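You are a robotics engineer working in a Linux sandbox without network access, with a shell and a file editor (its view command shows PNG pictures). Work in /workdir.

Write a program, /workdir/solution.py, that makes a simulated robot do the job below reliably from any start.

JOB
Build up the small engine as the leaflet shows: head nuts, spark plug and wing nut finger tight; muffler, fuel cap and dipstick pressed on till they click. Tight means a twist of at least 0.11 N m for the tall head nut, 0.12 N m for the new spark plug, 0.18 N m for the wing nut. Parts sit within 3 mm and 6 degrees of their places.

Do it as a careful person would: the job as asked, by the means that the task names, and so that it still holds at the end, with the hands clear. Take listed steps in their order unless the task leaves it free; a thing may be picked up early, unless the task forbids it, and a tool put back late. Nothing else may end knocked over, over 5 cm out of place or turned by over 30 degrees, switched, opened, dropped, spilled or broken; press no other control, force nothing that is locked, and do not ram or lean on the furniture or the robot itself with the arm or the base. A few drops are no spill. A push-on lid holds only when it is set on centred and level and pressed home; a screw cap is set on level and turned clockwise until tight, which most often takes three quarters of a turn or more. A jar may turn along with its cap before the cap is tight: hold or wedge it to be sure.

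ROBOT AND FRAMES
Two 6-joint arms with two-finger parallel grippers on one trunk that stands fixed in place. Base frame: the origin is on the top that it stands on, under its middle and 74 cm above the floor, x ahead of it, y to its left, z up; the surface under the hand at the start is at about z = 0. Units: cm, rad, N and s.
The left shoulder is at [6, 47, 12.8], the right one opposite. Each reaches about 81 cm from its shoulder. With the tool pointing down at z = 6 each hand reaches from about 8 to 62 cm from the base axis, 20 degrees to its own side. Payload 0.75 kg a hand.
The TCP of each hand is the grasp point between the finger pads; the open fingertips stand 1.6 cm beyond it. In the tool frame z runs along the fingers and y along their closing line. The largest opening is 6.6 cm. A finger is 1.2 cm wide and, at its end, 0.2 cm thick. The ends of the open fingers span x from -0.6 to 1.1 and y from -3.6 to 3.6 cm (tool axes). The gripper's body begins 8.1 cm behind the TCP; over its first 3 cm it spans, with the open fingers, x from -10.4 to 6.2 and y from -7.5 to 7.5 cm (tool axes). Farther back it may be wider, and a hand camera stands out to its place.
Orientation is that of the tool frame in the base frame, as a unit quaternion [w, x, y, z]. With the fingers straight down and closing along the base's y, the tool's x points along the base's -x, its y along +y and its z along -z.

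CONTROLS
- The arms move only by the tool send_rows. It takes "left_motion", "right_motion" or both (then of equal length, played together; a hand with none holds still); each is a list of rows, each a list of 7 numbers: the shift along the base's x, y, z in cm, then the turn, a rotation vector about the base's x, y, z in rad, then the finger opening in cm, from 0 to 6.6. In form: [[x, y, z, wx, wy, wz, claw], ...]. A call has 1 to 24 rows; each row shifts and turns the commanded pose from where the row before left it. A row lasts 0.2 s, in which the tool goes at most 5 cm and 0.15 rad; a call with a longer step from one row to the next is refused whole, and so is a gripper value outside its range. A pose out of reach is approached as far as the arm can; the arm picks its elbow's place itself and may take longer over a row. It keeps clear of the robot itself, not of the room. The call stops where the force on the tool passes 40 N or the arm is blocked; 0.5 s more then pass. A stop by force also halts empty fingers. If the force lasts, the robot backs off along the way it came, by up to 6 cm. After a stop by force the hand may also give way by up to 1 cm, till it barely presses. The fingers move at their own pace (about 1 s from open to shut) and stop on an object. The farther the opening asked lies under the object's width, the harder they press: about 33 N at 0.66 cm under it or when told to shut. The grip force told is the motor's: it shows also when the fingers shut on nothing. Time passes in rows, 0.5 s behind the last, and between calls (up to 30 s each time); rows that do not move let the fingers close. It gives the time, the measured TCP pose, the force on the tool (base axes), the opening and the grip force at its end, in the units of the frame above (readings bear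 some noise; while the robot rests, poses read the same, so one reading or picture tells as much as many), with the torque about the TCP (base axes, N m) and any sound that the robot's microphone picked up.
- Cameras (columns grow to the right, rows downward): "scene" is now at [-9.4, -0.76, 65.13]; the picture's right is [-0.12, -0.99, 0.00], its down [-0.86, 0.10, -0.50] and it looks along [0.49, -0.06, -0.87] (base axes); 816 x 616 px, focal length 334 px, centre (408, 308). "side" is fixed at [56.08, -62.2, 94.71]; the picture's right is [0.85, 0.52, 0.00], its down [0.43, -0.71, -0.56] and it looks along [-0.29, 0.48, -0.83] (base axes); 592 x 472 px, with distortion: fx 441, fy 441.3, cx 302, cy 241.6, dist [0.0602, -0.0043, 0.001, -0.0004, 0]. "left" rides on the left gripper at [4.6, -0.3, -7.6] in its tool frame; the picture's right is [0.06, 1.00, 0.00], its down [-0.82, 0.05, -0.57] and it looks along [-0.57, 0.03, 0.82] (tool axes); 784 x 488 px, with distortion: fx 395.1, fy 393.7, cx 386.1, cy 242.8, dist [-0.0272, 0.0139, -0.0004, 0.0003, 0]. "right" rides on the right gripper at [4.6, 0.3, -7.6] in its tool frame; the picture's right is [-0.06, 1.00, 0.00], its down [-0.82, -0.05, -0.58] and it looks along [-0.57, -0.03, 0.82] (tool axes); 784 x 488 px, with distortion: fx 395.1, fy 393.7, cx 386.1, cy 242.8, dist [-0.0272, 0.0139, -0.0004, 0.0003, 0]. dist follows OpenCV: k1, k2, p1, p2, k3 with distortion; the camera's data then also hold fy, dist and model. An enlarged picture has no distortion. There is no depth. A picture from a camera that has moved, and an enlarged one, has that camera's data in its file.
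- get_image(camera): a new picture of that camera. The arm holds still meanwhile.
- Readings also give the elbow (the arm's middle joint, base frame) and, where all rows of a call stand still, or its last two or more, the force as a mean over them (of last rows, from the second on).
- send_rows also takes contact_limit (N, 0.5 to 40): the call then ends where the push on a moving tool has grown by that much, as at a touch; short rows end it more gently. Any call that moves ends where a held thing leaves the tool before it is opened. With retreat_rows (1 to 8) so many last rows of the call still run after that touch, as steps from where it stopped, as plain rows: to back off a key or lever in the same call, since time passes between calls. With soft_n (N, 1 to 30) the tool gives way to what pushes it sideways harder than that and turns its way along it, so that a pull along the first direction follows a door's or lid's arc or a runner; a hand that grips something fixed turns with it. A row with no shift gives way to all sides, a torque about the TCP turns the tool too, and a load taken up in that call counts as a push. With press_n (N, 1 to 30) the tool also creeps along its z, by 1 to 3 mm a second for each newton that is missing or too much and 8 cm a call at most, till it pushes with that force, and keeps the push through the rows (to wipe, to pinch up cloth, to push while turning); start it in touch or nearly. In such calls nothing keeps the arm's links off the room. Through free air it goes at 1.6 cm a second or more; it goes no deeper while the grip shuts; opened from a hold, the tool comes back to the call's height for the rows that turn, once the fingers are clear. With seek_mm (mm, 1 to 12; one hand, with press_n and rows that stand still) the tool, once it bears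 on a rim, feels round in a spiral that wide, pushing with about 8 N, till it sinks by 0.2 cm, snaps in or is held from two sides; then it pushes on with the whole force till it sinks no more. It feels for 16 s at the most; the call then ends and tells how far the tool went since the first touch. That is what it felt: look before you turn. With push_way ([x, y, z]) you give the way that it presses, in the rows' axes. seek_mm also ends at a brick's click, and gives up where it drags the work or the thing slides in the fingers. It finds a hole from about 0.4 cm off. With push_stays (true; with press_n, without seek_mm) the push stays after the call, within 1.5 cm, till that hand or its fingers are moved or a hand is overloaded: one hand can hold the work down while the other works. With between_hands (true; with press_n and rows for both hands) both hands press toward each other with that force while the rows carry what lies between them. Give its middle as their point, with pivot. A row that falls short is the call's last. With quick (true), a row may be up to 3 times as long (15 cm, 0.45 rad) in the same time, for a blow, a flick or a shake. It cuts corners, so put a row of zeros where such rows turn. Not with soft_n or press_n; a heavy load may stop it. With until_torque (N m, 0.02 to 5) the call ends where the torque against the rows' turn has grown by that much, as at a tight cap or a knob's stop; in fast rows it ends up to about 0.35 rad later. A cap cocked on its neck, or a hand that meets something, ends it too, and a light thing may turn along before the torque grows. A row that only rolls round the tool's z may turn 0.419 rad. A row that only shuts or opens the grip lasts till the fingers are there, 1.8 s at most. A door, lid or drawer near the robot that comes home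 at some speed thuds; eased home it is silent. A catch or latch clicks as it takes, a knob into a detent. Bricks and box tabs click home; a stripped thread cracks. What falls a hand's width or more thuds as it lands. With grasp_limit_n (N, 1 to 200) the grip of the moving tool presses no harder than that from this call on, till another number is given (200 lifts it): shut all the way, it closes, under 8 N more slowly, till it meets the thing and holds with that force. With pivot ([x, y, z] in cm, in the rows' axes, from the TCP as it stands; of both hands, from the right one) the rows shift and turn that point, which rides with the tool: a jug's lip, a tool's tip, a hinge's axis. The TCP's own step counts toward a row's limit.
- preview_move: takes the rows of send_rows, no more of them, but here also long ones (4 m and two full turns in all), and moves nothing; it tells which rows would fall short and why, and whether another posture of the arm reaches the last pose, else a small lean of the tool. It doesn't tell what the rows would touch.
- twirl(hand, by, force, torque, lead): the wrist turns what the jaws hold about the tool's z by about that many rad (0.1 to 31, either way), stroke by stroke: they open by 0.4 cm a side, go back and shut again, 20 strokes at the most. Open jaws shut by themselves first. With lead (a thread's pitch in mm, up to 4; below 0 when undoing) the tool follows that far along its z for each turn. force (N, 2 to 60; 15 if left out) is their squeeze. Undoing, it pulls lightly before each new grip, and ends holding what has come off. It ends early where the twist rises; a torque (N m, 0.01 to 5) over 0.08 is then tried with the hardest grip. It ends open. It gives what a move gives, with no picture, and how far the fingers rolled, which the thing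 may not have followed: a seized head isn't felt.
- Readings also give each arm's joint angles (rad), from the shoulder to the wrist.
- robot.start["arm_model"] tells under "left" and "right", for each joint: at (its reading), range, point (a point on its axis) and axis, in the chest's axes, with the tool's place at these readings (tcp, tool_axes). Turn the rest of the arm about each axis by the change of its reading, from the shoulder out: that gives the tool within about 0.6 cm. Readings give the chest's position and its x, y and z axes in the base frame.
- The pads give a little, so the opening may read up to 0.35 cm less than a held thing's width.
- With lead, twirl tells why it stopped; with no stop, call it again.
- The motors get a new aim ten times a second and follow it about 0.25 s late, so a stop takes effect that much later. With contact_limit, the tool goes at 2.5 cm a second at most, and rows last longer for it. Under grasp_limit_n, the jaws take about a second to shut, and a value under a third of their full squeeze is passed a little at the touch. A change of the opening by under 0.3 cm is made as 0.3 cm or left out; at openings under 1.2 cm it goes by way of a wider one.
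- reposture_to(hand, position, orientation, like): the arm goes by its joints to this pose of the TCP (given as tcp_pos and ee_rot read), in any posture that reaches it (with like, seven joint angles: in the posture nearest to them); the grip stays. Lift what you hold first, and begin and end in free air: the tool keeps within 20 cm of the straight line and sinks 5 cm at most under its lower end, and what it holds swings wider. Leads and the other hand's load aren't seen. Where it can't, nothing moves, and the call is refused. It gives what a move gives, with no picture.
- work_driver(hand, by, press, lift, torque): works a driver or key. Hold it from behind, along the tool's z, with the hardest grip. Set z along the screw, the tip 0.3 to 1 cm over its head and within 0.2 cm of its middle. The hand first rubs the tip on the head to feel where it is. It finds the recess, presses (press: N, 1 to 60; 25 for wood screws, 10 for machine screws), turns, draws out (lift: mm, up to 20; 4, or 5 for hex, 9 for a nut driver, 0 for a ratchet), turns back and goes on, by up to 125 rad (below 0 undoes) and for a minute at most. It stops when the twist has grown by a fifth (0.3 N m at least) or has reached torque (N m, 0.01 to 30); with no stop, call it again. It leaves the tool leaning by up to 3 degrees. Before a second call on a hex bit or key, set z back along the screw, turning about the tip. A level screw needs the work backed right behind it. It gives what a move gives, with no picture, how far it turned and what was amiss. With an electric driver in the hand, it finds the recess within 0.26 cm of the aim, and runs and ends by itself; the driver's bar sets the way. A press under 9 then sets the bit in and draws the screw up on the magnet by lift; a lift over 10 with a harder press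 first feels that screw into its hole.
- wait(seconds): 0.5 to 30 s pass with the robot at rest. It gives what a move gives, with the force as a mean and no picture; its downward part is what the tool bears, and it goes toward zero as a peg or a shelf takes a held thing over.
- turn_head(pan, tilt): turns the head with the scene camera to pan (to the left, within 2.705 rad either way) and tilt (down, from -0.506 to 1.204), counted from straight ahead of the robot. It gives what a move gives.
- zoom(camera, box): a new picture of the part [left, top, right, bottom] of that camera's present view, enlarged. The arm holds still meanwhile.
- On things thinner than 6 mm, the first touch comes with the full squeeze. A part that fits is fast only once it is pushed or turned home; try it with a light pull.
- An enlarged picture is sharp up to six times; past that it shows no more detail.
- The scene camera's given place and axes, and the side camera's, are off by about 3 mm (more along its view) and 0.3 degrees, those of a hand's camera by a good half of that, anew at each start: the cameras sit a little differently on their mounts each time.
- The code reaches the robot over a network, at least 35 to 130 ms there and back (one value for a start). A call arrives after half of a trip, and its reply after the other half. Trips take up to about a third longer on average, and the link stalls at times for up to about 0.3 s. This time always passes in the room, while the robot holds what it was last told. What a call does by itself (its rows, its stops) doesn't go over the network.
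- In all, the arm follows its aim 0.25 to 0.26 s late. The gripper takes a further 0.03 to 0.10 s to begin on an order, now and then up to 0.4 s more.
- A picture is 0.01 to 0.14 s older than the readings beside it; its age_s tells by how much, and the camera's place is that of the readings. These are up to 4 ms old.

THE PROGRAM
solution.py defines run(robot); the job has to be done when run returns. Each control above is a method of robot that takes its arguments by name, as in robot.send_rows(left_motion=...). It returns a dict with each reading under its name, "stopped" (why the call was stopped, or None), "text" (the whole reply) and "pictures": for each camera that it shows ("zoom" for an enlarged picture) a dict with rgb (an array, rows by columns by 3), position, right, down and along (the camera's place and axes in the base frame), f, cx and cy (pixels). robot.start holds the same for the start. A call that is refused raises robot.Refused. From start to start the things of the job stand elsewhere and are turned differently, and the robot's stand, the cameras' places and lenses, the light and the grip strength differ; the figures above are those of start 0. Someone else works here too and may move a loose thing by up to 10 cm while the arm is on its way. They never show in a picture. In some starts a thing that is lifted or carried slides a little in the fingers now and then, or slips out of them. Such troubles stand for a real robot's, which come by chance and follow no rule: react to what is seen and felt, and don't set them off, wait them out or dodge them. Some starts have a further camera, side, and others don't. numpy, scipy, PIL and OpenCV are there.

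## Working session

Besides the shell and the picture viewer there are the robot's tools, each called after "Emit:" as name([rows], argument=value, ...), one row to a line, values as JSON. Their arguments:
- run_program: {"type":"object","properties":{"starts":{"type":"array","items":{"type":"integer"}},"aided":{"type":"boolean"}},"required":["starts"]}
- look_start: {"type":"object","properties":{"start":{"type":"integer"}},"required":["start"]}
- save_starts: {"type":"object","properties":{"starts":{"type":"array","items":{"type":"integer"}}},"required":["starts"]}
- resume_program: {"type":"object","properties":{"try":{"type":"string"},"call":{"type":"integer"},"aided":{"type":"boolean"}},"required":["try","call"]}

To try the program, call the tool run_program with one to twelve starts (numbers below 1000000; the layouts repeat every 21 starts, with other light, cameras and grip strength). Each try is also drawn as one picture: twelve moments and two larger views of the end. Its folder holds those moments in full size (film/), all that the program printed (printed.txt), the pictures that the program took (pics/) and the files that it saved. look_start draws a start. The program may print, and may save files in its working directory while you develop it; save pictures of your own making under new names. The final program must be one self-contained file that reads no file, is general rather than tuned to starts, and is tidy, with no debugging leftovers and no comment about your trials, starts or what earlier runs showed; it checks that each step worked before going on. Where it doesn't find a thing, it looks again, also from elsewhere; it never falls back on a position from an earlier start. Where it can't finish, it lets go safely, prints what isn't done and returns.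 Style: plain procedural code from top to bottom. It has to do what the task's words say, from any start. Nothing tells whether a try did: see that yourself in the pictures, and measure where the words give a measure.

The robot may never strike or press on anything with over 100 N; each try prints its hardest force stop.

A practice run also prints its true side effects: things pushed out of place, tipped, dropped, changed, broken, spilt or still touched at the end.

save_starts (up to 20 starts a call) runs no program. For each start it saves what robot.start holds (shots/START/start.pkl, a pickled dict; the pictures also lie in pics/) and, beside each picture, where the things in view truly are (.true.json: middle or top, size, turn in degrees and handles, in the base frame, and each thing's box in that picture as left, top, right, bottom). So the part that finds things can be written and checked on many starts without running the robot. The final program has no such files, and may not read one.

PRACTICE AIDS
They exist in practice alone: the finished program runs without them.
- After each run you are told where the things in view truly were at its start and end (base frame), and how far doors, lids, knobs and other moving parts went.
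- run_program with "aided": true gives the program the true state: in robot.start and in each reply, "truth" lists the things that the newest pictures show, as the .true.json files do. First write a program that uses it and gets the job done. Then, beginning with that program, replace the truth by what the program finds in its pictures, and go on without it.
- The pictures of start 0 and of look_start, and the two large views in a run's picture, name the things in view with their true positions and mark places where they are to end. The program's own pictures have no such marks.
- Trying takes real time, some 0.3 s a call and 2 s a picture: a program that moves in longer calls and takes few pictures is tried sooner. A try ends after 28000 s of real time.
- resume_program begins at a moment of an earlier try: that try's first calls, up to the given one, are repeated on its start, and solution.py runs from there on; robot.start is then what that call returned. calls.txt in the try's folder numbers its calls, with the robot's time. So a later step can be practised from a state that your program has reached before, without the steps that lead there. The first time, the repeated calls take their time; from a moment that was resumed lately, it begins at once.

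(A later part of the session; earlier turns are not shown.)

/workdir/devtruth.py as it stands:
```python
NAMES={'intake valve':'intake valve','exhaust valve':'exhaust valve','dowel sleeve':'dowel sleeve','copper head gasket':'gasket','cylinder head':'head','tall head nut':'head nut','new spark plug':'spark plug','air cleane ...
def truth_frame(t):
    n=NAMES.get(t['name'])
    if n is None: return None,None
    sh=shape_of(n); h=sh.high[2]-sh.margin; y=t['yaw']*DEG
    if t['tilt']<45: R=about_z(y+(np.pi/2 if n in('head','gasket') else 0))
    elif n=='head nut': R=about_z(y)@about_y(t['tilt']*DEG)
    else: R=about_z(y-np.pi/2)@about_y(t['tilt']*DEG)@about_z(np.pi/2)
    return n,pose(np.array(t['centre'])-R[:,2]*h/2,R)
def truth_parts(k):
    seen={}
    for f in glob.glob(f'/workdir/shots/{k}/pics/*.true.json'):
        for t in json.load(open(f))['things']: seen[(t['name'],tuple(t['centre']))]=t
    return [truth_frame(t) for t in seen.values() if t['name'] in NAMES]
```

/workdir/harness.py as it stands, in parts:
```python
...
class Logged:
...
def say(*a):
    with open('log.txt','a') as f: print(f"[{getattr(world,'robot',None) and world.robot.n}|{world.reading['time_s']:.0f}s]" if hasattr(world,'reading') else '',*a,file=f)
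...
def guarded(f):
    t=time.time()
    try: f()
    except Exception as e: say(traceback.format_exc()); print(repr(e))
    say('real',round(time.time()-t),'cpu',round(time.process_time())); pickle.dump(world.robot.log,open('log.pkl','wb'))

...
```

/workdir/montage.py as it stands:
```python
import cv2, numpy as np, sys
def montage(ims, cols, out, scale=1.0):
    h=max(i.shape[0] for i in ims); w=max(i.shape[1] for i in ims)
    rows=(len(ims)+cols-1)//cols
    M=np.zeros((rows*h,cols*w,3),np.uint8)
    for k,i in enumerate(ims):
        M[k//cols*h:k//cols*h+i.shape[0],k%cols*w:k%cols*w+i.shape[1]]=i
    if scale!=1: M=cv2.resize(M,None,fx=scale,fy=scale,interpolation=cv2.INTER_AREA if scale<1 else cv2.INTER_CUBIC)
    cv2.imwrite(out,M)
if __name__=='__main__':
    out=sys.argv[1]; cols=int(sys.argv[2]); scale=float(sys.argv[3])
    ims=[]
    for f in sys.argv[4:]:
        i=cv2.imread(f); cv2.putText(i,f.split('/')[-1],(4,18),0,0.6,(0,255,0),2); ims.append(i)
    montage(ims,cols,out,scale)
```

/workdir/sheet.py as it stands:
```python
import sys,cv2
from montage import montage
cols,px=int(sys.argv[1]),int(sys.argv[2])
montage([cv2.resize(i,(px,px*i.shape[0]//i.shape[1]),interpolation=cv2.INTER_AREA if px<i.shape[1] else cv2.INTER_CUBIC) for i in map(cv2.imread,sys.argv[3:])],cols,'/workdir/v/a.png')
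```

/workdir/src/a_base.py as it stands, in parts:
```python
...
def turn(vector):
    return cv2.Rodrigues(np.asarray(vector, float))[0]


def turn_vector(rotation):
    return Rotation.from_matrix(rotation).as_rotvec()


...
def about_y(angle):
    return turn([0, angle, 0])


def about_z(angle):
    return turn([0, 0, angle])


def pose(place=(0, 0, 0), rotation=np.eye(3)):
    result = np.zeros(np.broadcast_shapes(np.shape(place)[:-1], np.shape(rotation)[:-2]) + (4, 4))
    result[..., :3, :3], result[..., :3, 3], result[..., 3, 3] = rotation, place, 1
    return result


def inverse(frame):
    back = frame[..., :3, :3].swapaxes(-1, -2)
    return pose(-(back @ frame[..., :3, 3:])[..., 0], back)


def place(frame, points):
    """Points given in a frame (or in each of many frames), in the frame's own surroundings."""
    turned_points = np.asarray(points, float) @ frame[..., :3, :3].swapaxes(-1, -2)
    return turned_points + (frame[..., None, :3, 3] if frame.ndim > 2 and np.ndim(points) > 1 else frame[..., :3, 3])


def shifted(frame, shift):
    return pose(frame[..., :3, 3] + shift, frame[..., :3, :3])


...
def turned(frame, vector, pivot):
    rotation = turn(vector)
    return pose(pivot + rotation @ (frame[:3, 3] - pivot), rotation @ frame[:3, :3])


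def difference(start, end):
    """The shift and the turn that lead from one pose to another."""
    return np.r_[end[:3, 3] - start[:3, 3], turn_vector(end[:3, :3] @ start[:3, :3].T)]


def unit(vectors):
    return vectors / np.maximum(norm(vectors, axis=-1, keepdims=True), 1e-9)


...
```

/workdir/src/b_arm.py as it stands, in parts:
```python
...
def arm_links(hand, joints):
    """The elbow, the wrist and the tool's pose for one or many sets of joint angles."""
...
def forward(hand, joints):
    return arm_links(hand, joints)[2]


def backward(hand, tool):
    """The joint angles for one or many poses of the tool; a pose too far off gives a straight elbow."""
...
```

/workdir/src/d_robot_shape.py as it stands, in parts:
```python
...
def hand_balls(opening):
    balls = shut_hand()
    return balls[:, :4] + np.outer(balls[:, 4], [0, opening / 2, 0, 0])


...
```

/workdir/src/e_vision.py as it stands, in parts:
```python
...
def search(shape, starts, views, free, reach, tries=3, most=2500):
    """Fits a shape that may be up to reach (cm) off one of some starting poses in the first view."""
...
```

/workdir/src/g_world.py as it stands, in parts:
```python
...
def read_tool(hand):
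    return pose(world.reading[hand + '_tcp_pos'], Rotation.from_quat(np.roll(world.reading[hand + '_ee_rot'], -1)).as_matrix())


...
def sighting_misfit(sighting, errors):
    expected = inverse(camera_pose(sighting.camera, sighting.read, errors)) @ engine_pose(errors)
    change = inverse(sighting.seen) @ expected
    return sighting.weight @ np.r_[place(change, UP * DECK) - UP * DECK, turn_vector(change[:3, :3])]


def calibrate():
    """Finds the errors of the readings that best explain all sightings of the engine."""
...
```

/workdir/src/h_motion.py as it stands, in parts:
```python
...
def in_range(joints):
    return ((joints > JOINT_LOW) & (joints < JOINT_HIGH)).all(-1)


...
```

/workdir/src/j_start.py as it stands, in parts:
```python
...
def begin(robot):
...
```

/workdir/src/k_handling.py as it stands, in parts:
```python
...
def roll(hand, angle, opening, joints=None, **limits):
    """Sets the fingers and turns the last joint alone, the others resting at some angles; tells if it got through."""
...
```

```bash
cd /workdir; python3 - <<'E'
exec(open('/workdir/dev.py').read())
for k in range(8): print(k,[(n,F[:2,3].round()) for n,F in truth_parts(k) if norm(F[:2,3]-(21,38))<14])
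E
cat > solution.py <<'E'
import sys; sys.path.insert(0,'/workdir')
exec(open('/workdir/dev.py').read())
def job(robot):
    begin(robot); h='left'
    def rp(T):
        t=world.reading['time_s']
        ask('reposture_to',hand=h,position=T[:3,3].tolist(),like=world.reading[h+'_joint angles'],orientation=np.roll(Rotation.from_matrix(T[:3,:3]).as_quat(),1).tolist())
        return world.reading['time_s']-t
    for tag,q in (('A',[-1.0,0.2,1.2,0,1.5,0]),('B',[-0.78,-0.36,2.66,0.27,0.87,-2.14]),('C',[-0.78,-0.36,2.66,0.27,0.87,0])):
        T=forward(h,np.array(q)); rp(shifted(T,UP*8)); rp(T); C=T
        say(tag,T[:3,3],difference(C,read_tool(h))*[1,1,1,1e3,1e3,1e3])
        for step in ([-0.08,0.07,-0.03,0.001,0.001,0.005],[0.03,-0.03,0.03,0,0,-0.002]):
          for i in range(12):
            r=ask('send_rows',left_motion=[step+[3.0]]); C=pose(C[:3,3]+step[:3],turn(step[3:])@C[:3,:3])
            if i%3==2: say(tag,i,difference(C,read_tool(h))*[1,1,1,1e3,1e3,1e3],r['left_ft_force'],[v for k,v in r.items() if 'allow' in k or 'reach' in k])
        rp(shifted(T,UP*8))
    T=forward(h,np.array([-1.0,0.2,1.2,0,1.5,0]))
    for i in range(8):
        rp(shifted(T,(0.7,0.7,0.7))); dt=rp(T); say('rp',round(dt,1),difference(T,read_tool(h))*[1,1,1,1e3,1e3,1e3])
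    for i in range(8):
        ask('send_rows',left_motion=[[.7,.7,.7,0,0,0,3.]]); t=world.reading['time_s']; ask('send_rows',left_motion=[[-.7,-.7,-.7,0,0,0,3.]]); say('rows',round(world.reading['time_s']-t,1),difference(T,read_tool(h))*[1,1,1,1e3,1e3,1e3])
def run(robot):
    guarded(lambda: job(Logged(robot)))
E
```

```text
0 []
1 []
2 [('dowel sleeve', array([23., 50.]))]
3 [('strainer', array([30., 29.]))]
4 [('strainer', array([15., 35.]))]
5 [('head', array([20., 33.]))]
6 [('head', array([24., 28.])), ('strainer', array([ 9., 31.]))]
7 [('dowel sleeve', array([22., 38.]))]
```

Emit:
run_program(starts=[0])

```text
start 0: the program ran to its end; ended at 109 s after 117 calls; force stops 0; side effects: none; picture: runs/026_start0/film.png
truly, at the start (base frame, cm): intake valve middle [32.3, -14.5, 0.7], turned -75.0 degrees; exhaust valve middle [46.8, -5.1, 0.7], turned 37.0 degrees; dowel sleeve middle [34.8, 41.2, 0.7], turned -97.0 degrees; dowel sleeve middle [57.3, 13.1, 0.7], turned 85.0 degrees; copper head gasket middle [49.7, 26.7, 1.3], turned -80.0 degrees; cylinder head middle [18.5, 20.4, 1.5], turned -111.0 degrees; air cleaner pan middle [50.0, 5.9, 0.7], turned -89.0 degrees; pleated element middle [10.1, -0.3, 1.8], turned -158.0 degrees; air cleaner lid middle [20.8, -31.1, 0.6], turned -23.0 degrees; tank strainer middle [20.0, -0.8, 1.6], turned 99.0 degrees; tall head nut middle [7.6, -25.2, 0.9], turned -25.0 degrees; tall head nut middle [21.6, -46.8, 0.9], turned 80.0 degrees; tall head nut middle [27.5, -21.5, 0.9], turned -105.0 degrees; tall head nut middle [16.9, -19.5, 0.9], turned -143.0 degrees; new spark plug middle [44.0, -32.8, 6.4], turned -96.0 degrees; wing nut middle [36.3, -42.3, 0.8], turned -38.0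 degrees
truly, at the end (base frame, cm): intake valve middle [32.3, -14.5, 0.7], turned -75.0 degrees; exhaust valve middle [46.8, -5.1, 0.7], turned 37.0 degrees; dowel sleeve middle [34.8, 41.2, 0.7], turned -97.0 degrees; dowel sleeve middle [57.3, 13.1, 0.7], turned 85.0 degrees; copper head gasket middle [49.7, 26.7, 1.3], turned -80.0 degrees; cylinder head middle [18.5, 20.4, 1.5], turned -111.0 degrees; air cleaner pan middle [50.0, 5.9, 0.7], turned -89.0 degrees; pleated element middle [10.1, -0.3, 1.8], turned -158.0 degrees; air cleaner lid middle [20.8, -31.1, 0.6], turned -23.0 degrees; tank strainer middle [20.0, -0.8, 1.6], turned 99.0 degrees; tall head nut middle [7.6, -25.2, 0.9], turned -25.0 degrees; tall head nut middle [21.6, -46.8, 0.9], turned 80.0 degrees; tall head nut middle [27.5, -21.5, 0.9], turned -105.0 degrees; tall head nut middle [16.9, -19.5, 0.9], turned -143.0 degrees; new spark plug middle [44.0, -32.8, 6.4], turned -96.0 degrees; wing nut middle [36.3, -42.3, 0.8], turned -38.0 degrees
```

```bash
cd /workdir; cat runs/026_start0/log.txt | sed 's/  */ /g' | cut -c1-170
```

```text
[6|14s] A [30.93 8.18 26.73] [ 0.23 -0.27 -1.42 31.97 20.65 -4.65]
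[9|17s] A 2 [ 0.28 -0.2 -1.46 30.68 20.21 -5.31] [7.5, -11.5, 5.2] [[2.967, -2.967]]
[12|19s] A 5 [ 0.4 -0.16 -1.32 24.58 15.33 -5.04] [8.1, -10.9, 5.6] [[2.967, -2.967]]
[15|22s] A 8 [ 0.36 -0.11 -1.35 24.78 18.57 -2.4 ] [8.0, -10.4, 5.6] [[2.967, -2.967]]
[18|24s] A 11 [ 0.34 -0.07 -1.36 29.67 21.86 -0.32] [4.4, -5.3, 1.4] [[3.142, -2.967]]
[21|26s] A 2 [ 0.17 0.04 -1.4 31.5 20.87 5.88] [1.7, -2.7, -0.6] [[2.967, -2.967]]
[24|29s] A 5 [ 0.09 0.09 -1.29 27.79 18.26 13.66] [-3.9, 6.3, -6.0] [[2.967, -2.967]]
[27|31s] A 8 [-0.07 0.12 -1.24 25.28 18.48 3.25] [-5.0, 5.5, -6.2] [[2.967, -2.967]]
[30|33s] A 11 [-0.11 0.1 -0.89 22.02 15.39 4.82] [-6.7, 9.4, -6.0] [[2.967, -2.967]]
[33|38s] B [21.07 37.81 3.44] [-0.16 -0.07 0.02 0.24 3.84 -7.71]
[36|41s] B 2 [ -0.02 -0.09 -0.03 -0.33 2.22 -10.72] [0.7, -2.6, 4.3] [[5.236, -0.873]]
[39|43s] B 5 [ 0.01 -0.08 -0.1 2.11 2.35 -7.82] [3.1, -2.7, 1.7] [[5.236, -0.873]]
[42|45s] B 8 [ -0.08 0.02 -0.15 7.61 9.79 -11.38] [4.9, -5.1, -1.6] [[0.698, -0.175]]
[45|48s] B 11 [-0.07 0.04 -0.14 2.43 1.93 -0.74] [4.8, -5.3, -1.5] [[0.524, 0.0]]
[48|50s] B 2 [-0.2 0.19 -0.25 4.53 5.84 5.72] [1.9, 0.9, 0.8] [[0.524, 0.0]]
[51|52s] B 5 [-0.33 0.31 -0.33 6.69 7.39 5.9 ] [-1.8, 2.0, -0.6] [[0.524, -0.175]]
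[54|55s] B 8 [-0.47 0.41 -0.41 7.93 13.44 6.89] [-2.6, 3.0, -3.4] [[5.236, -0.873]]
[57|58s] B 11 [-0.46 0.38 -0.39 10.04 15.16 5.91] [-4.2, 1.5, -0.6] [[5.236, -0.873]]
[60|62s] C [21.07 37.81 3.44] [-0.07 0.07 0. 2.59 2.21 1.03]
[63|64s] C 2 [ 0.01 0.04 -0.05 4.39 0.46 -6.35] [4.0, -1.0, 1.4] [[2.967, -2.967]]
[66|67s] C 5 [ 0.11 -0.02 -0.09 3.2 1.74 -7.42] [3.0, -0.7, 2.3] [[2.967, -2.967]]
[69|69s] C 8 [-0.05 -0. -0.16 5.47 9.95 -5.87] [3.2, -4.3, -1.1] [[0.349, -1.047]]
[72|72s] C 11 [-0.08 0.08 -0.12 6.64 7.33 -2.6 ] [6.1, -2.8, -0.4] [[0.349, -0.873]]
[75|74s] C 2 [-0.17 0.18 -0.22 6.66 7.31 3.4 ] [1.4, 0.8, 0.0] [[0.349, -1.047]]
[78|76s] C 5 [-0.34 0.35 -0.31 12.25 9.29 7.21] [-2.1, 0.9, -2.0] [[0.349, -1.047]]
[81|79s] C 8 [-0.37 0.37 -0.32 11.91 12.67 4.48] [-6.3, 1.8, 0.3] [[2.967, -2.967]]
[84|81s] C 11 [-0.41 0.41 -0.36 12.86 14.62 8.9 ] [-4.8, 3.3, -0.5] [[2.967, -2.967]]
[87|85s] rp 0.8 [ 0.17 0.06 -0.35 13.42 7.89 -3.76]
[89|87s] rp 0.8 [ 0.17 0.1 -0.41 14.37 9.64 -3.88]
[91|88s] rp 0.8 [ 0.14 0.08 -0.4 13.42 7.89 -3.76]
[93|90s] rp 0.8 [ 0.18 0.11 -0.48 14.37 9.64 -3.88]
[95|92s] rp 0.8 [ 0.12 0.06 -0.39 13.42 7.89 -3.76]
[97|93s] rp 0.8 [ 0.16 0.08 -0.46 14.37 9.64 -3.88]
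[99|95s] rp 0.8 [ 0.14 0.06 -0.44 14.37 9.64 -3.88]
[101|96s] rp 0.8 [ 0.15 0.06 -0.46 13.42 7.89 -3.76]
[103|98s] rows 0.8 [ 0.11 0.06 -0.53 14.37 9.64 -3.88]
[105|99s] rows 0.7 [ 0.12 0.05 -0.52 14.37 9.64 -3.88]
[107|101s] rows 0.8 [ 0.14 0.09 -0.59 17.07 10.43 -3.79]
[109|102s] rows 0.8 [ 0.16 0.07 -0.5 14.37 9.64 -3.88]
[111|104s] rows 0.7 [ 0.05 0.03 -0.56 17.07 10.43 -3.79]
[113|106s] rows 0.8 [ 0.1 0.09 -0.59 17.07 10.43 -3.79]
[115|107s] rows 0.8 [ 0.14 0.05 -0.52 14.37 9.64 -3.88]
[117|109s] rows 0.8 [ 0.16 0.09 -0.66 17.07 10.43 -3.79]
[117|109s] real 70 cpu 0
```

```bash
cd /workdir; rm -f v/a.png; python3 sheet.py 4 300 runs/025_start7/ov/026[379]* runs/025_start7/ov/0275* runs/025_start7/ov/022[368]* runs/025_start7/ov/0234*hel* 2>&1 | tail -1; ls runs/025_start7/pics | sed -n 60,75p
```

```text
058_zoom.png
060_zoom.json
060_zoom.png
061_zoom.json
061_zoom.png
062_zoom.json
062_zoom.png
063_zoom.json
063_zoom.png
064_zoom.json
064_zoom.png
065_zoom.json
065_zoom.png
066_zoom.json
066_zoom.png
067_zoom.json
```

View /workdir/v/a.png

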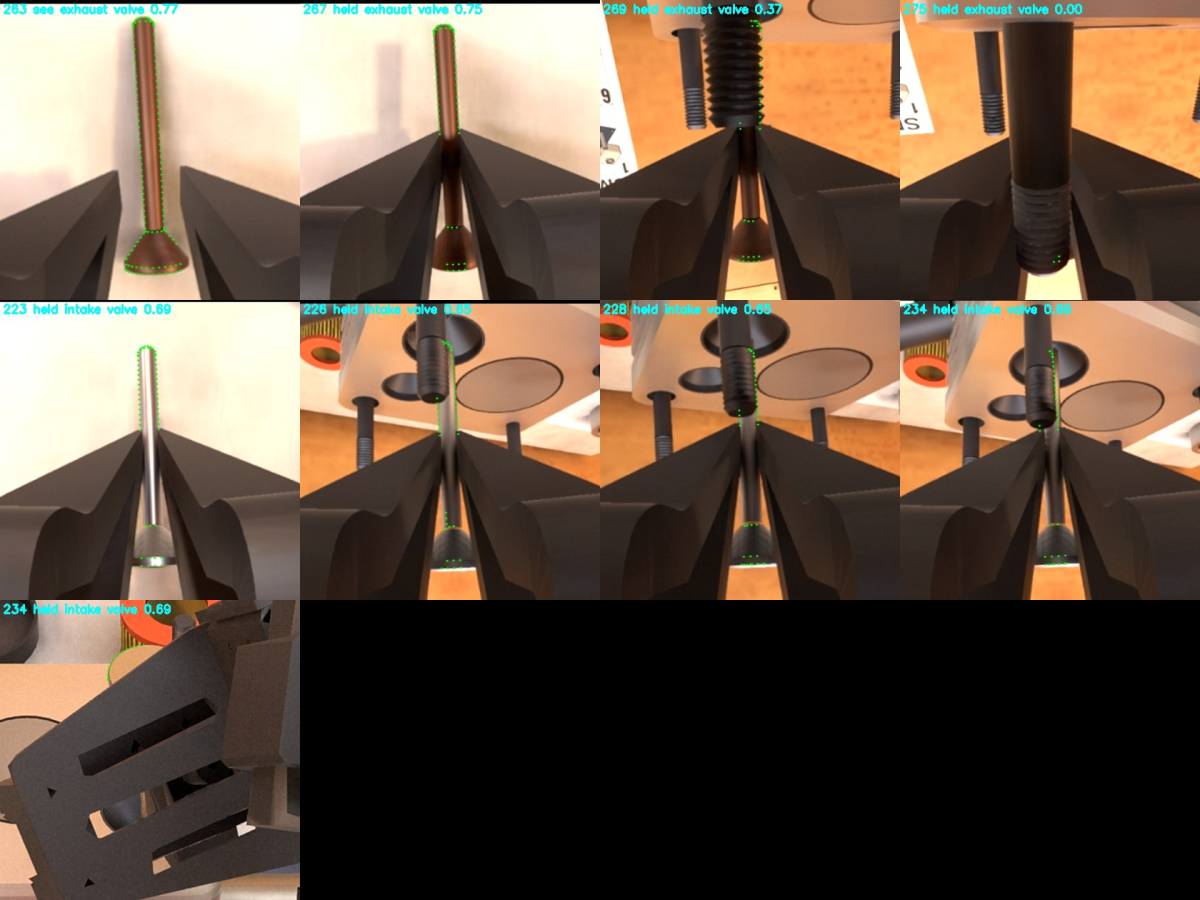

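```bash
cd /workdir; cat > t_cal.py <<'E'
exec(open('/workdir/dev.py').read())
for run,shift in (('025_start7',(0.92,-0.42)),('025_start4',(-0.85,0.8))):
    f=max(glob.glob(f'runs/{run}/ck_*.pkl'),key=lambda s:int(s.split('_')[-1][:-4]))
    vars(world).update(pickle.load(open(f,'rb')))
    def rep(tag):
        for s in world.sightings: s.rates=None
        for _ in range(3): calibrate()
        c={cam:np.array([sighting_misfit(s,world.errors) for s in world.sightings if s.camera==cam]) for cam in FIRST_ERROR}
        e=world.errors
        print(tag,'engine',e[:4],'prior',round(((e/ERROR_SPREADS)[4:]**2).sum(),1),{k:(len(v),round((v**2).sum(),1)) for k,v in c.items()})
        print('   scene',e[4:7],e[7:10]/DEG)
        for h in HANDS: a=e[FIRST_ERROR[h]:]; print('  ',h,(a[:6]*1e3).round(),a[6:9],a[9:12]/DEG)
    rep('free')
    old=ERROR_SPREADS.copy(); true=np.round(world.errors[:2]+shift,1); print('true',true)
    base=engine_pose
    def engine_pose(e): return pose((*true,0),about_z(0*e[3]))
    rep('true'); engine_pose=base
E
python3 t_cal.py; python3 - <<'E'
import json,glob
for k in (7,4):
  for f in sorted(glob.glob(f'/workdir/shots/{k}/pics/*.true.json')):
    print(k,[ (t['name'],t['centre'],t['yaw']) for t in json.load(open(f))['things'] if 'engine' in t['name']])
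E
```

```text
free engine [31.09  2.85  0.    0.  ] prior 23.0 {'scene': (35, np.float64(13.7)), 'left': (27, np.float64(219.5)), 'right': (31, np.float64(89.7))}
   scene [-0.19  0.82  0.15] [0.18 0.26 0.06]
   left [-18.   5.  -1.  71.  52.  59.] [ 0.08 -0.08 -0.1 ] [ 0.07 -0.08 -0.02]
   right [-7. -2.  3. 35. 36.  7.] [-0.04 -0.12  0.09] [-0.12 -0.02  0.  ]
true [32.   2.4]
true engine [0. 0. 0. 0.] prior 47.0 {'scene': (35, np.float64(13.6)), 'left': (27, np.float64(3511.1)), 'right': (31, np.float64(769.0))}
   scene [0.19 0.07 0.65] [0.19 0.31 0.14]
   left [ -9.  14. -17.  74.  43.  68.] [0.13 0.08 0.27] [ 0.79 -0.2  -0.1 ]
   right [-25.  -5.   6.  33.  33.  -3.] [-0.16 -0.14  0.18] [-0.03  0.27  0.21]
free engine [32.83  6.68  0.14 -0.01] prior 28.7 {'scene': (8, np.float64(1.7)), 'left': (27, np.float64(355.3)), 'right': (14, np.float64(122.8))}
   scene [ 0.19 -0.62  0.06] [-0.25  0.31  0.53]
   left [  8.  -3.  -7. -69. -52. -16.] [-0.02 -0.15  0.04] [-0.11 -0.3  -0.22]
   right [  1.  -2.   8. -61.  -8. -73.] [-0.07  0.13  0.06] [ 0.13  0.04 -0.03]
true [32.   7.5]
true engine [0. 0. 0. 0.] prior 54.8 {'scene': (8, np.float64(1.5)), 'left': (27, np.float64(8186.2)), 'right': (14, np.float64(234.4))}
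   scene [-0.14  0.06 -0.25] [-0.27 -0.08 -0.04]
   left [  6. -30.  33. -72. -58. -26.] [-0.13 -0.38 -0.21] [-0.66 -0.11 -0.07]
   right [ 19.   6.  -3. -61.  -9. -70.] [-0.07  0.07  0.18] [ 0.22  0.04 -0.03]
7 []
7 []
7 []
7 []
4 []
4 []
4 []
4 []
```

```bash
cd /workdir; cat > t_cal2.py <<'E'
exec(open('/workdir/dev.py').read())
from scipy.optimize import least_squares
def loads(h,q):
    """gravity torques on the joints (arbitrary masses as in dead_band), Nm"""
    e,w,t=arm_links(h,q); out=np.array([np.cos(q[0]),np.sin(q[0]),0]); S=SHOULDER[h]
    E,W,T=(np.array([e,w,t[:3,3]])-S)@out
    ax1=np.cross(UP,out); fa=unit(w-e); hz=t[:3,2]; ax4=unit(np.cross(fa,hz)); m=np.cross(hz*0.6,-UP); cam=np.cross(-t[:3,0]*.1,-UP)
    return np.array([0,0.081*E+0.084*W+0.03*T,0.084*W+0.03*T-0.114*E,(m+cam)@fa,(m+cam)@ax4,cam@hz])
def chain(h,q,p,opt):
    k=12; q=q+p[:6]; 
    if 'sag' in opt: q=q+loads(h,q)*p[k:k+6]; k+=6
    if 'gain' in opt: q=q+q*p[k:k+6]; k+=6
    T=forward(h,q)
    if 'base' in opt: T=shifted(T,p[k:k+3]); k+=3
    if 'tilt' in opt: T=turned(T,np.r_[p[k:k+2],0],SHOULDER[h]); k+=2
    if 'len' in opt:
        e,w,_=arm_links(h,q); T=shifted(T,unit(e-SHOULDER[h])*p[k]+unit(w-e)*p[k+1]); k+=2
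    return T@world.arms[h].mount@pose(p[6:9],turn(p[9:12]))
PR=dict(sag=[1e-6,.005,.005,.03,.03,.03],gain=[.02]*6,base=[1.]*3,tilt=[.02]*2,len=[.5]*2)
for run,true in (('025_start7',(32,2.5)),('025_start4',(32,7.5))):
    f=max(glob.glob(f'runs/{run}/ck_*.pkl'),key=lambda s:int(s.split('_')[-1][:-4]))
    vars(world).update(pickle.load(open(f,'rb'))); E=pose((*true,0))
    for h in HANDS:
      S=[(backward(h,s.read@inverse(world.arms[h].mount)),s) for s in world.sightings if s.camera==h]
      for opt in ([],['sag'],['base'],['gain'],['tilt'],['len'],['sag','base'],['gain','base'],['base','tilt']):
        sp=np.r_[[.05]*6,[.15]*3,[.2*DEG]*3,*[PR[o] for o in PR if o in opt]]
        def res(x):
            p=x*sp; r=[x]
            for q,s in S:
                c=inverse(s.seen)@inverse(chain(h,q,p,opt))@E
                r.append(s.weight@np.r_[place(c,UP*DECK)-UP*DECK,turn_vector(c[:3,:3])])
            return np.concatenate(r)
        R=least_squares(res,np.zeros(len(sp))); p=R.x*sp
        print(run[-1],h,len(S),opt,round(2*R.cost),(p[:6]*1e3).round(),(p[12:]/sp[12:]).round(2))
E
python3 t_cal2.py
```

```text
7 left 27 [] 2377 [ -9.  11. -17.  75.  42.  69.] []
7 left 27 ['sag'] 1407 [  -8.   25. -103.   72.   49.   70.] [ 0.   -0.19  4.4  -0.31  0.19 -0.05]
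7 left 27 ['base'] 223 [-19.   5.  -2.  71.  52.  60.] [ 0.95 -0.32  0.01]
7 left 27 ['gain'] 940 [-35.  31. -32.  72.  21.  69.] [-1.28 -0.29  0.47  0.75  0.62 -0.01]
7 left 27 ['tilt'] 2261 [-11.   2. -18.  78.  44.  69.] [0.25 0.56]
7 left 27 ['len'] 853 [-7.  8. -8. 73. 53. 70.] [0.44 0.9 ]
7 left 27 ['sag', 'base'] 183 [-18.  12.  18.  72.  51.  60.] [ 0.   -0.14 -1.19  0.14  0.38 -0.19  0.88 -0.3   0.15]
7 left 27 ['gain', 'base'] 176 [-28.   9.   4.  72.  40.  60.] [-0.45 -0.22 -0.1   0.04  0.22  0.01  0.9  -0.29  0.04]
7 left 27 ['base', 'tilt'] 205 [-19.  -3.  -2.  72.  52.  60.] [ 0.93 -0.31  0.07  0.39  0.24]
7 right 31 [] 690 [-24.  -5.   5.  33.  32.  -1.] []
7 right 31 ['sag'] 554 [-25. -10. -22.  35.  30.  -3.] [-0.    0.14  1.54 -0.09  0.12 -0.25]
7 right 31 ['base'] 90 [-9. -4.  4. 34. 37.  7.] [ 0.82 -0.27 -0.04]
7 right 31 ['gain'] 569 [-25.  -4.   8.  34.  36.  -1.] [ 0.03 -0.09 -0.07  0.13 -0.23  0.  ]
7 right 31 ['tilt'] 631 [-23.  -0.   5.  32.  33.  -3.] [0.32 0.13]
7 right 31 ['len'] 636 [-24.  -8.  10.  33.  32.  -0.] [0.22 0.13]
7 right 31 ['sag', 'base'] 57 [-9. -4.  4. 35. 37.  8.] [ 0.    0.02 -0.03 -0.2  -0.21  0.04  0.86 -0.27 -0.09]
7 right 31 ['gain', 'base'] 64 [-13.  -6.   4.  35.  38.   7.] [ 0.13  0.13  0.03  0.08 -0.05 -0.01  0.8  -0.23 -0.1 ]
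7 right 31 ['base', 'tilt'] 61 [-8.  6.  4. 35. 36.  9.] [ 0.89 -0.32 -0.05  0.42 -0.31]
4 left 27 [] 4790 [  6. -25.  25. -72. -46. -27.] []
4 left 27 ['sag'] 2441 [  6. -62. 105. -73. -52. -28.] [-0.    0.88 -4.18  1.31  1.14 -4.8 ]
4 left 27 ['base'] 295 [ 16.  -1. -11. -70. -52. -20.] [-1.19  0.73 -0.15]
4 left 27 ['gain'] 1058 [ 26. -47.  80. -71. -31. -29.] [ 1.1   0.03 -1.31 -1.14 -0.88 -0.03]
4 left 27 ['tilt'] 4771 [  5. -18.  26. -71. -47. -28.] [-0.42 -0.11]
4 left 27 ['len'] 931 [  4.  -7.   2. -70. -59. -30.] [-1.01 -1.61]
4 left 27 ['sag', 'base'] 278 [ 16.   3.  -8. -70. -51. -20.] [ 0.   -0.08 -0.32  0.1   0.03 -1.62 -1.2   0.76 -0.13]
4 left 27 ['gain', 'base'] 270 [ 13.   3. -18. -70. -53. -20.] [-0.16 -0.07  0.06 -0.1   0.07 -0.09 -1.24  0.81 -0.15]
4 left 27 ['base', 'tilt'] 245 [ 16.  -6. -11. -67. -52. -19.] [-1.28  0.67 -0.14  0.07  0.43]
4 right 14 [] 239 [ 19.   6.  -3. -61.  -9. -71.] []
4 right 14 ['sag'] 157 [ 18.  14.  -4. -59.  -9. -71.] [-0.   -0.13 -0.1  -0.22  0.36  0.07]
4 right 14 ['base'] 86 [ 16.   2.   5. -61.  -9. -71.] [-0.07  0.3   0.05]
4 right 14 ['gain'] 162 [ 20.   9. -12. -60.  -8. -70.] [-0.05  0.09  0.24  0.14  0.05  0.  ]
4 right 14 ['tilt'] 229 [ 19.   8.  -2. -60.  -9. -70.] [ 0.07 -0.15]
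4 right 14 ['len'] 105 [ 19.   3.   4. -61.  -7. -69.] [0.29 0.24]
4 right 14 ['sag', 'base'] 69 [ 15.   4.  12. -60.  -9. -71.] [-0.   -0.01 -0.52 -0.08  0.3   0.27 -0.08  0.28  0.03]
4 right 14 ['gain', 'base'] 78 [ 14.  -2.  10. -60. -11. -71.] [ 0.05  0.03 -0.05  0.04  0.12 -0.02 -0.02  0.43 -0.09]
4 right 14 ['base', 'tilt'] 86 [ 16.   2.   5. -61.  -9. -70.] [-0.05  0.28  0.07 -0.06 -0.02]
```

```bash
cd /workdir; grep -n "STEP\|TROUBLE\|checkpoint\|plan head nut" runs/025_start4/log.txt | sed 's/  */ /g' | cut -c1-150 | tail -42 | head -30; grep -n "STEP\|TROUBLE\|checkpoint" runs/025_start7/log.txt | sed 's/  */ /g' | cut -c1-140 | sed -n 14,40p
```

```text
354:[521|756s] STEP head nut
355:[521|756s] plan head nut at [48.6 -1.7 1.1] inf
356:[521|756s] plan head nut at [48.6 -1.7 1.1] inf
357:[521|756s] plan head nut at [48.6 -1.7 1.1] inf
358:[521|756s] plan head nut at [48.6 -1.7 1.1] inf
359:[521|756s] plan head nut at [48.6 -1.7 1.1] inf
360:[521|756s] plan head nut at [48.6 -1.7 1.1] inf
361:[521|756s] plan head nut at [48.6 -1.7 1.1] inf
362:[521|756s] plan head nut at [48.6 -1.7 1.1] inf
363:[521|756s] plan head nut at [48.6 -1.7 1.1] inf
364:[521|756s] plan head nut at [48.6 -1.7 1.1] inf
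365:[521|756s] plan head nut at [48.6 -1.7 1.1] inf
366:[521|756s] plan head nut at [48.6 -1.7 1.1] inf
367:[521|756s] TROUBLE there is no way to take the head nut ['bring:194']
370:[523|772s] STEP head nut
371:[523|772s] plan head nut at [48.6 -1.7 1.1] inf
372:[523|772s] plan head nut at [48.6 -1.7 1.1] inf
373:[523|772s] plan head nut at [48.6 -1.7 1.1] inf
374:[523|772s] plan head nut at [48.6 -1.7 1.1] inf
375:[523|772s] plan head nut at [48.6 -1.7 1.1] inf
376:[523|772s] plan head nut at [48.6 -1.7 1.1] inf
377:[523|772s] plan head nut at [48.6 -1.7 1.1] inf
378:[523|772s] plan head nut at [48.6 -1.7 1.1] inf
379:[523|772s] plan head nut at [48.6 -1.7 1.1] inf
380:[523|772s] plan head nut at [48.6 -1.7 1.1] inf
381:[523|772s] plan head nut at [48.6 -1.7 1.1] inf
382:[523|772s] plan head nut at [48.6 -1.7 1.1] inf
383:[523|772s] TROUBLE there is no way to take the head nut ['bring:194']
386:[525|789s] STEP head nut
387:[525|789s] plan head nut at [48.6 -1.7 1.1] inf
196:[355|462s] STEP dowel sleeve
246:[470|596s] TROUBLE the dowel sleeve does not go in ['bring:191', 'lower_into:158']
250:[478|622s] STEP dowel sleeve
275:[513|660s] == checkpoint done dowel sleeve
276:[513|660s] STEP gasket
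326:[630|783s] TROUBLE the gasket does not go in ['bring:191', 'lower_into:158']
330:[638|802s] STEP gasket
380:[755|927s] TROUBLE the gasket does not go in ['bring:191', 'lower_into:158']
384:[763|946s] STEP gasket
393:[786|967s] TROUBLE the gasket is not in the hand ['bring:190', 'take:131', '<lambda>:48', 'sight_held:55']
396:[789|974s] STEP gasket
403:[817|994s] == checkpoint survey
423:[840|1025s] == checkpoint done gasket
424:[840|1025s] STEP head
445:[871|1067s] == checkpoint done head
446:[871|1067s] STEP head nut
496:[951|1205s] == checkpoint done head nut
497:[951|1205s] STEP head nut
505:[958|1219s] TROUBLE the arm was held up ['bring:190', 'take:121', '<lambda>:48', 'settle:147']
508:[961|1226s] STEP head nut
516:[967|1236s] TROUBLE the arm was held up ['bring:190', 'take:121', '<lambda>:48', 'settle:147']
519:[970|1243s] STEP head nut
527:[976|1252s] TROUBLE the arm was held up ['bring:190', 'take:121', '<lambda>:48', 'settle:147']
530:[979|1260s] STEP head nut
538:[985|1269s] TROUBLE the arm was held up ['bring:190', 'take:121', '<lambda>:48', 'settle:147']
541:[988|1276s] STEP head nut
549:[994|1286s] TROUBLE the arm was held up ['bring:190', 'take:121', '<lambda>:48', 'settle:147']
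```

```bash
cd /workdir; SKIP="engine \|^    \|^  File" W=140 ./lg 025_start7 513 570 | head -50; SKIP="engine \|^    \|^  File" W=140 ./lg 025_start7 763 840 | head -50; grep "plan head nut" runs/025_start4/log.txt | awk '!s[$6$7]++' | sed 's/  */ /g' | cut -c1-150
```

```text
[513|660s] seated dowel sleeve 0.01 0.52 n 76 at [-0.01 -0.02 0.03] tilt 0.0
[513|660s] truth [(([0.92, -0.35, -0.05]), 16.0, 135.0, 0)]
[513|660s] == checkpoint done dowel sleeve
[513|660s] STEP gasket
[513|660s] plan gasket at [50.1 30.6 1.2] 1.71 left lean 0 [-0.4 0.4 1.7 -0. 1. 1.] [-1.1 0.4 1.1 -0. 1.6 0.5]
[516|668s] part gasket 0.85 n 291 off [0.16 -0.03 -0.13] [-0. 0.1 -0.1]
[522|674s] settle 5 calls [-0.05 -0.01 0.05] 0.25
[523|674s] part gasket 0.81 n 567 off [0.18 -0.03 -0.14] [-0. -0. -0.]
[531|681s] settle 7 calls [0.06 0. 0.13] 0.33
[532|682s] fingers (0,) w=2.23 g=13.9 F=[6.9, -1.6, 0.5] M=[0.06, 0.2, -0.08]
[534|684s] held gasket 0.81 (0.81/0.81) n 223 off [0.14 0.02 0.01] [-0.3 -0. 0.6] w=2.23
[536|688s] held gasket 0.69 (0.69/0.74) n 220 off [-0.01 -0.02 0.08] [0.4 0.3 0.] w=2.23
[543|696s] settle 7 calls [0.22 -0.39 1.19] 1.75
[544|696s] held gasket 0.69 (0.69/0.74) n 222 off [-0. -0.01 -0.07] [-0.3 -0.6 -0.] w=2.23
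[551|703s] settle 7 calls [0.15 -0.55 0.9] 1.49
[552|705s] over seat [0.37 -0.66 4.03] w=2.23 g=13.8 F=[9.2, -17.0, 5.7] M=[0.08, 0.07, -0.12]
[555|706s] held gasket 0.72 (0.72/0.72) n 430 off [0.03 -0.02 -0.05] [0.3 0. -0.1] w=2.23
[562|713s] settle 7 calls [0.32 -0.58 1.36] 2.25
[563|716s] over seat [0.34 -0.58 3.89] w=2.23 g=13.7 F=[8.8, -17.7, 5.2] M=[0.09, 0.15, 0.09]
[566|717s] held gasket 0.75 (0.75/0.74) n 429 off [-0.01 -0.01 -0.] [-0.2 0.2 -0.2] w=2.23
[763|946s] fingers (3.7800000000000002,) w=3.78 g=0.1 F=[-0.7, -1.1, -0.9] M=[0.05, 0.01, 0.0]
[763|946s] STEP gasket
[763|946s] plan gasket at [50.5 30.5 0.9] 1.53 left lean 0 [-0.4 0.4 1.7 -0. 1.1 1.] [-1.1 0.4 1.1 -0. 1.6 0.5]
[765|949s] part gasket 0.82 n 291 off [0.33 -0.05 0.11] [0. 0.1 -0.2]
[773|956s] settle 7 calls [0.43 -0.22 0.31] 0.89
[774|956s] part gasket 0.79 n 536 off [0.35 -0.05 0.12] [0.1 -0. -0.2]
[782|963s] settle 7 calls [0.22 -0.05 0.32] 0.26
[783|965s] fingers (0,) w=2.23 g=12.6 F=[-2.8, 0.4, 0.3] M=[-0.01, -0.06, 0.09]
[784|965s] ! send_rows stopped=stopped in row 3 (left hand): the held thing left the tool; the commanded pose is now the measured one
[786|967s] held gasket 0.45 (0.45/0.81) n 167 off [-0.2 -0.17 -0.08] [-0.8 0.1 1.4] w=0.0
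[786|967s] TROUBLE the gasket is not in the hand ['bring:190', 'take:131', '<lambda>:48', 'sight_held:55']
[787|969s] fingers (0.8,) w=0.8 g=0.1 F=[11.2, -3.8, -3.0] M=[-0.01, 0.14, -0.09]
[789|974s] fingers (4.58,) w=4.58 g=0.1 F=[-1.2, -0.8, -2.0] M=[-0.03, -0.1, -0.02]
[789|974s] STEP gasket
[813|974s] found with scene missing ['head nut', 'element', 'fuel cap']
[816|994s] blob right [52. 0.] 707 element
[816|994s] blob right [44. -1.] 257 head nut
[817|994s] blob right [44. 10.] 382 fuel cap
[817|994s] found with right missing []
[817|994s] survey: dipstick[36 -30] spark plug[35 -26] head[29 27] gasket[51 30] muffler[12 29] strainer[42 41] lid[9 -18] pan[52 8] head nu
[817|994s] == checkpoint survey
[817|994s] plan gasket at [51.2 30.4 1.2] 1.71 left lean 0 [-0.4 0.4 1.6 -0. 1.1 1.] [-1.1 0.4 1.1 -0. 1.6 0.5]
[820|1003s] part gasket 0.83 n 285 off [0.06 0.04 -0.17] [-0.1 0.2 -0.]
[822|1005s] settle 1 calls [0.08 0. 0.01] 0.25
[823|1005s] part gasket 0.79 n 562 off [0.04 0.07 -0.11] [0.1 0.5 0.]
[825|1007s] settle 1 calls [0.09 -0.02 0.] 0.18
[826|1009s] fingers (0,) w=2.23 g=13.3 F=[10.4, -3.0, -0.8] M=[-0.01, 0.13, -0.08]
[828|1010s] held gasket 0.80 (0.80/0.80) n 227 off [0.06 0.03 -0.03] [-0.5 -0.1 0.1] w=2.23
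[830|1015s] held gasket 0.74 (0.74/0.75) n 229 off [-0.02 -0.01 0.01] [0.1 0. -0.1] w=2.23
[831|1016s] settle 1 calls [0. -0.08 0.04] 0.29
[832|1016s] held gasket 0.71 (0.71/0.73) n 227 off [0.03 -0.02 -0.01] [-0. -0. 0.] w=2.23
[835|1018s] settle 3 calls [-0.04 0.01 -0.04] 0.06
[836|1020s] over seat [-0.01 -0.05 2.8] w=2.23 g=12.6 F=[5.7, -13.7, 3.4] M=[0.12, 0.06, 0.1]
[837|1022s] over seat [0.01 -0.13 1.08] w=2.23 g=13.0 F=[8.6, -17.0, 4.5] M=[0.11, 0.06, -0.04]
[838|1023s] fingers (3.13,) w=3.13 g=0.1 F=[8.6, -16.5, 4.5] M=[0.13, 0.04, -0.11]
[840|1025s] seated gasket -0.07 0.67 n 250 at [-0.01 -0.05 -0.07] tilt 0.5
[840|1025s] truth [(([0.93, -0.31, 0.15]), 16.1, -90.0, 0)]
[840|1025s] == checkpoint done gasket
[840|1025s] STEP head
[840|1025s] plan head at [28.8 26.8 -0.] 2.28 left lean 0 [-0.7 0. 2.2 -0. 0.9 -3.] [-1.1 0.6 0.8 0. 1.8 -1.1]
[305|386s] plan head nut at [ 11. -18.9 1.1] 2.09 right lean 60 [1.4 0.5 1.7 0.1 1.5 0.1] [ 1.3 0.4 1.4 -1. 0.6 1.2]
[305|386s] plan head nut at [14.3 -3.9 1.1] 2.46 right lean -75 [ 1.3 0.2 2.1 0.2 0.5 -0.5] [ 1.5 0.7 1.1 -1.4 1.2 -1.4]
[305|386s] plan head nut at [48.6 -1.7 1.1] inf
[305|386s] plan head nut at [46.4 4.7 1.1] 3.68 left lean -75 [-0.6 0.8 1.1 -0.5 1.1 1.9] [-1.4 0.5 1.5 1.2 1.8 1.1]
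```

```bash
cd /workdir; cat > solution.py <<'E'
import sys; sys.path.insert(0,'/workdir')
exec(open('/workdir/dev.py').read())
def job(robot):
    begin(robot); h='left'; rng=np.random.default_rng(0); C=forward(h,world.arms[h].aim); out=[]
    while len(out)<260:
        az=rng.uniform(-1.7,0.3); d=np.array([np.cos(az),np.sin(az),0])
        R=about_z(rng.uniform(-3.2,3.2))@about_y(np.pi-rng.uniform(0,1.0))@about_z(rng.choice([0,np.pi])+rng.uniform(-.3,.3))
        T=[pose(SHOULDER[h]*[1,1,0]+d*r+UP*rng.uniform(1.5,2.5),R) for r in np.arange(32,8,-1.0)]
        T=[pose(np.r_[t[:2,3],T[0][2,3]],R) for t in T]
        Q=backward(h,np.array(T)); ok=in_range(Q)
        if not ok[:8].all(): continue
        n=len(T) if ok.all() else int(np.argmin(ok))
        way=list(forward(h,np.linspace(world.arms[h].aim,Q[0],6)))
        rows=[[*difference(a,b).tolist(),3.0] for a,b in zip(way,way[1:])]+[[*difference(T[0],T[n-1]).tolist(),3.0]]
        try: r=robot.preview_move(left_motion=rows)
        except robot.Refused as e: say('ref',e); continue
        out.append((Q[:n],r['text']))
        if len(out)<6: say(n,r['text'][:600])
    pickle.dump(out,open('prev.pkl','wb'))
def run(robot):
    guarded(lambda: job(Logged(robot)))
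E
```

```text
(no output)
```

Emit:
run_program(starts=[0])

```text
start 0: the program ran to its end; ended at 28 s after 264 calls; force stops 0; side effects: none; picture: runs/027_start0/film.png
truly, at the start (base frame, cm): intake valve middle [32.3, -14.5, 0.7], turned -75.0 degrees; exhaust valve middle [46.8, -5.1, 0.7], turned 37.0 degrees; dowel sleeve middle [34.8, 41.2, 0.7], turned -97.0 degrees; dowel sleeve middle [57.3, 13.1, 0.7], turned 85.0 degrees; copper head gasket middle [49.7, 26.7, 1.3], turned -80.0 degrees; cylinder head middle [18.5, 20.4, 1.5], turned -111.0 degrees; air cleaner pan middle [50.0, 5.9, 0.7], turned -89.0 degrees; pleated element middle [10.1, -0.3, 1.8], turned -158.0 degrees; air cleaner lid middle [20.8, -31.1, 0.6], turned -23.0 degrees; tank strainer middle [20.0, -0.8, 1.6], turned 99.0 degrees; tall head nut middle [7.6, -25.2, 0.9], turned -25.0 degrees; tall head nut middle [21.6, -46.8, 0.9], turned 80.0 degrees; tall head nut middle [27.5, -21.5, 0.9], turned -105.0 degrees; tall head nut middle [16.9, -19.5, 0.9], turned -143.0 degrees; new spark plug middle [44.0, -32.8, 6.4], turned -96.0 degrees; wing nut middle [36.3, -42.3, 0.8], turned -38.0 degrees
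truly, at the end (base frame, cm): intake valve middle [32.3, -14.5, 0.7], turned -75.0 degrees; exhaust valve middle [46.8, -5.1, 0.7], turned 37.0 degrees; dowel sleeve middle [34.8, 41.2, 0.7], turned -97.0 degrees; dowel sleeve middle [57.3, 13.1, 0.7], turned 85.0 degrees; copper head gasket middle [49.7, 26.7, 1.3], turned -80.0 degrees; cylinder head middle [18.5, 20.4, 1.5], turned -111.0 degrees; air cleaner pan middle [50.0, 5.9, 0.7], turned -89.0 degrees; pleated element middle [10.1, -0.3, 1.8], turned -158.0 degrees; air cleaner lid middle [20.8, -31.1, 0.6], turned -23.0 degrees; tank strainer middle [20.0, -0.8, 1.6], turned 99.0 degrees; tall head nut middle [7.6, -25.2, 0.9], turned -25.0 degrees; tall head nut middle [21.6, -46.8, 0.9], turned 80.0 degrees; tall head nut middle [27.5, -21.5, 0.9], turned -105.0 degrees; tall head nut middle [16.9, -19.5, 0.9], turned -143.0 degrees; new spark plug middle [44.0, -32.8, 6.4], turned -96.0 degrees; wing nut middle [36.3, -42.3, 0.8], turned -38.0 degrees
```

```bash
cd /workdir; cat runs/027_start0/log.txt | cut -c1-600 | head -30
```

```text
[5|11s] 24 left hand would fall short: row 6 (row 6: the arm would meet the robot's body; short by 9.2 cm and 0.0 rad; no clear posture reaches the last pose from here)
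[6|11s] 24 left hand would fall short: row 6 (row 6: the arm would meet the robot's body; short by 9.0 cm and 0.0 rad; no clear posture reaches the last pose from here)
[7|11s] 24 left hand would fall short: row 6 (row 6: the arm would meet the robot's body; short by 8.1 cm and 0.0 rad; no clear posture reaches the last pose from here)
[8|11s] 24 left hand would fall short: row 6 (row 6: the arm would meet the robot's body; short by 5.3 cm and 0.0 rad; no clear posture reaches the last pose from here)
[9|11s] 8 left hand would fall short: row 6 (row 6: the arm would meet the robot's body; short by 1.2 cm and 0.0 rad; another posture of the arm reaches the last pose)
[48|11s]    ! preview_move every row is in reach=
[60|11s]    ! preview_move every row is in reach=
[119|11s]    ! preview_move every row is in reach=
[142|11s]    ! preview_move every row is in reach=
[154|11s]    ! preview_move every row is in reach=
[168|11s]    ! preview_move every row is in reach=
[179|11s]    ! preview_move every row is in reach=
[210|11s]    ! preview_move every row is in reach=
[233|11s]    ! preview_move every row is in reach=
[234|11s]    ! preview_move every row is in reach=
[240|11s]    ! preview_move every row is in reach=
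[264|11s] real 42 cpu 1
```

```bash
cd /workdir; cat > t_prev.py <<'E'
exec(open('/workdir/dev.py').read())
import re
out=pickle.load(open('runs/027_start0/prev.pkl','rb')); h='left'; B=[]
for Q,t in out:
    m=re.search(r"row 6 \(row 6: the arm would meet the robot's body; short by ([\d.]+)",t)
    if not m or 'short: row 6' not in t: continue
    T0,T1=forward(h,Q[0]),forward(h,Q[-1]); T=shifted(T1,unit(T0[:3,3]-T1[:3,3])*float(m[1])); B.append(T)
B=np.array(B); print(len(B)); pickle.dump(B,open('selfB.pkl','wb'))
S=SHOULDER[h]; b=hand_balls(3.0); rows=[]
for T in B:
    P=place(T,b[:,:3]); s=np.clip(P[:,2],0,12.8); d=norm(P-np.c_[np.tile(S[:2],(len(P),1)),s],axis=1)-b[:,3]; k=d.argmin(); q=backward(h,T)
    rows.append([d[k],*b[k,:3],P[k,2],q[2],q[4],norm(T[:2,3]-S[:2])])
rows=np.array(rows)
for name,sel in (('rail',np.abs(rows[:,2])>4),('bracket',rows[:,1]<-4),('camera',rows[:,1]>4),('motor',(np.abs(rows[:,2])<=4)&(np.abs(rows[:,1])<=4)&(rows[:,3]<-9)),('finger',(np.abs(rows[:,2])<=4)&(np.abs(rows[:,1])<=4)&(rows[:,3]>=-9))):
    if sel.any(): print(name,sel.sum(),np.percentile(rows[sel,0],[0,10,50,90,100]))
print(rows[np.argsort(-rows[:,0])][:12]); print(rows[np.argsort(rows[:,0])][:8])
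E
python3 t_prev.py
```

```text
248
rail 132 [ 7.41  8.57  9.68 11.06 13.03]
bracket 46 [ 3.79  5.01  9.08 10.37 11.66]
camera 30 [ 6.65  7.19  9.46 10.83 11.74]
motor 16 [5.64 6.74 8.11 9.04 9.78]
finger 24 [ 9.4   9.7  10.9  12.74 13.13]
[[13.13  0.55  1.7   1.65  1.75  2.38  1.37 15.5 ]
 [13.03  2.    7.5  -8.   10.74  2.43  1.27 15.6 ]
 [13.02  0.78  2.08  0.72  2.16  2.43  1.31 15.3 ]
 [12.87  2.    7.5  -8.    9.38  2.41  1.33 15.3 ]
 [12.78 -0.55 -1.7   1.65  1.93  2.32  1.45 15.2 ]
 [12.64  0.55  1.7   1.65  1.26  2.42  1.28 14.9 ]
 [12.63  0.55  1.7   1.65  1.59  2.35  1.44 15.  ]
 [12.56  2.    7.5  -8.    8.55  2.43  1.35 15.6 ]
 [12.39 -0.55 -1.7   1.65  1.3   2.35  1.41 14.8 ]
 [12.38  2.   -7.5  -8.    8.49  2.44  1.36 15.2 ]
 [12.12  2.    7.5  -8.    9.56  2.47  1.24 16.2 ]
 [11.95  2.    7.5  -8.   10.66  2.44  1.28 15.6 ]]
[[  3.79 -10.27  -2.8  -11.7   14.26   2.73   0.85  14.6 ]
 [  4.32 -10.27  -2.8  -11.7   13.93   2.72   0.84  15.  ]
 [  4.53  -9.93   2.8  -10.8   14.33   2.7    0.92  14.3 ]
 [  4.65 -10.6   -2.8  -12.6   14.47   2.72   0.79  16.1 ]
 [  4.95  -9.6    2.8   -9.9   14.54   2.66   1.05  12.  ]
 [  5.07 -10.6   -2.8  -12.6   12.26   2.78   0.67  17.3 ]
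 [  5.07  -9.93   2.8  -10.8   13.34   2.7    0.84  15.6 ]
 [  5.46  -9.6    2.8   -9.9   14.42   2.65   1.04  12.7 ]]
```

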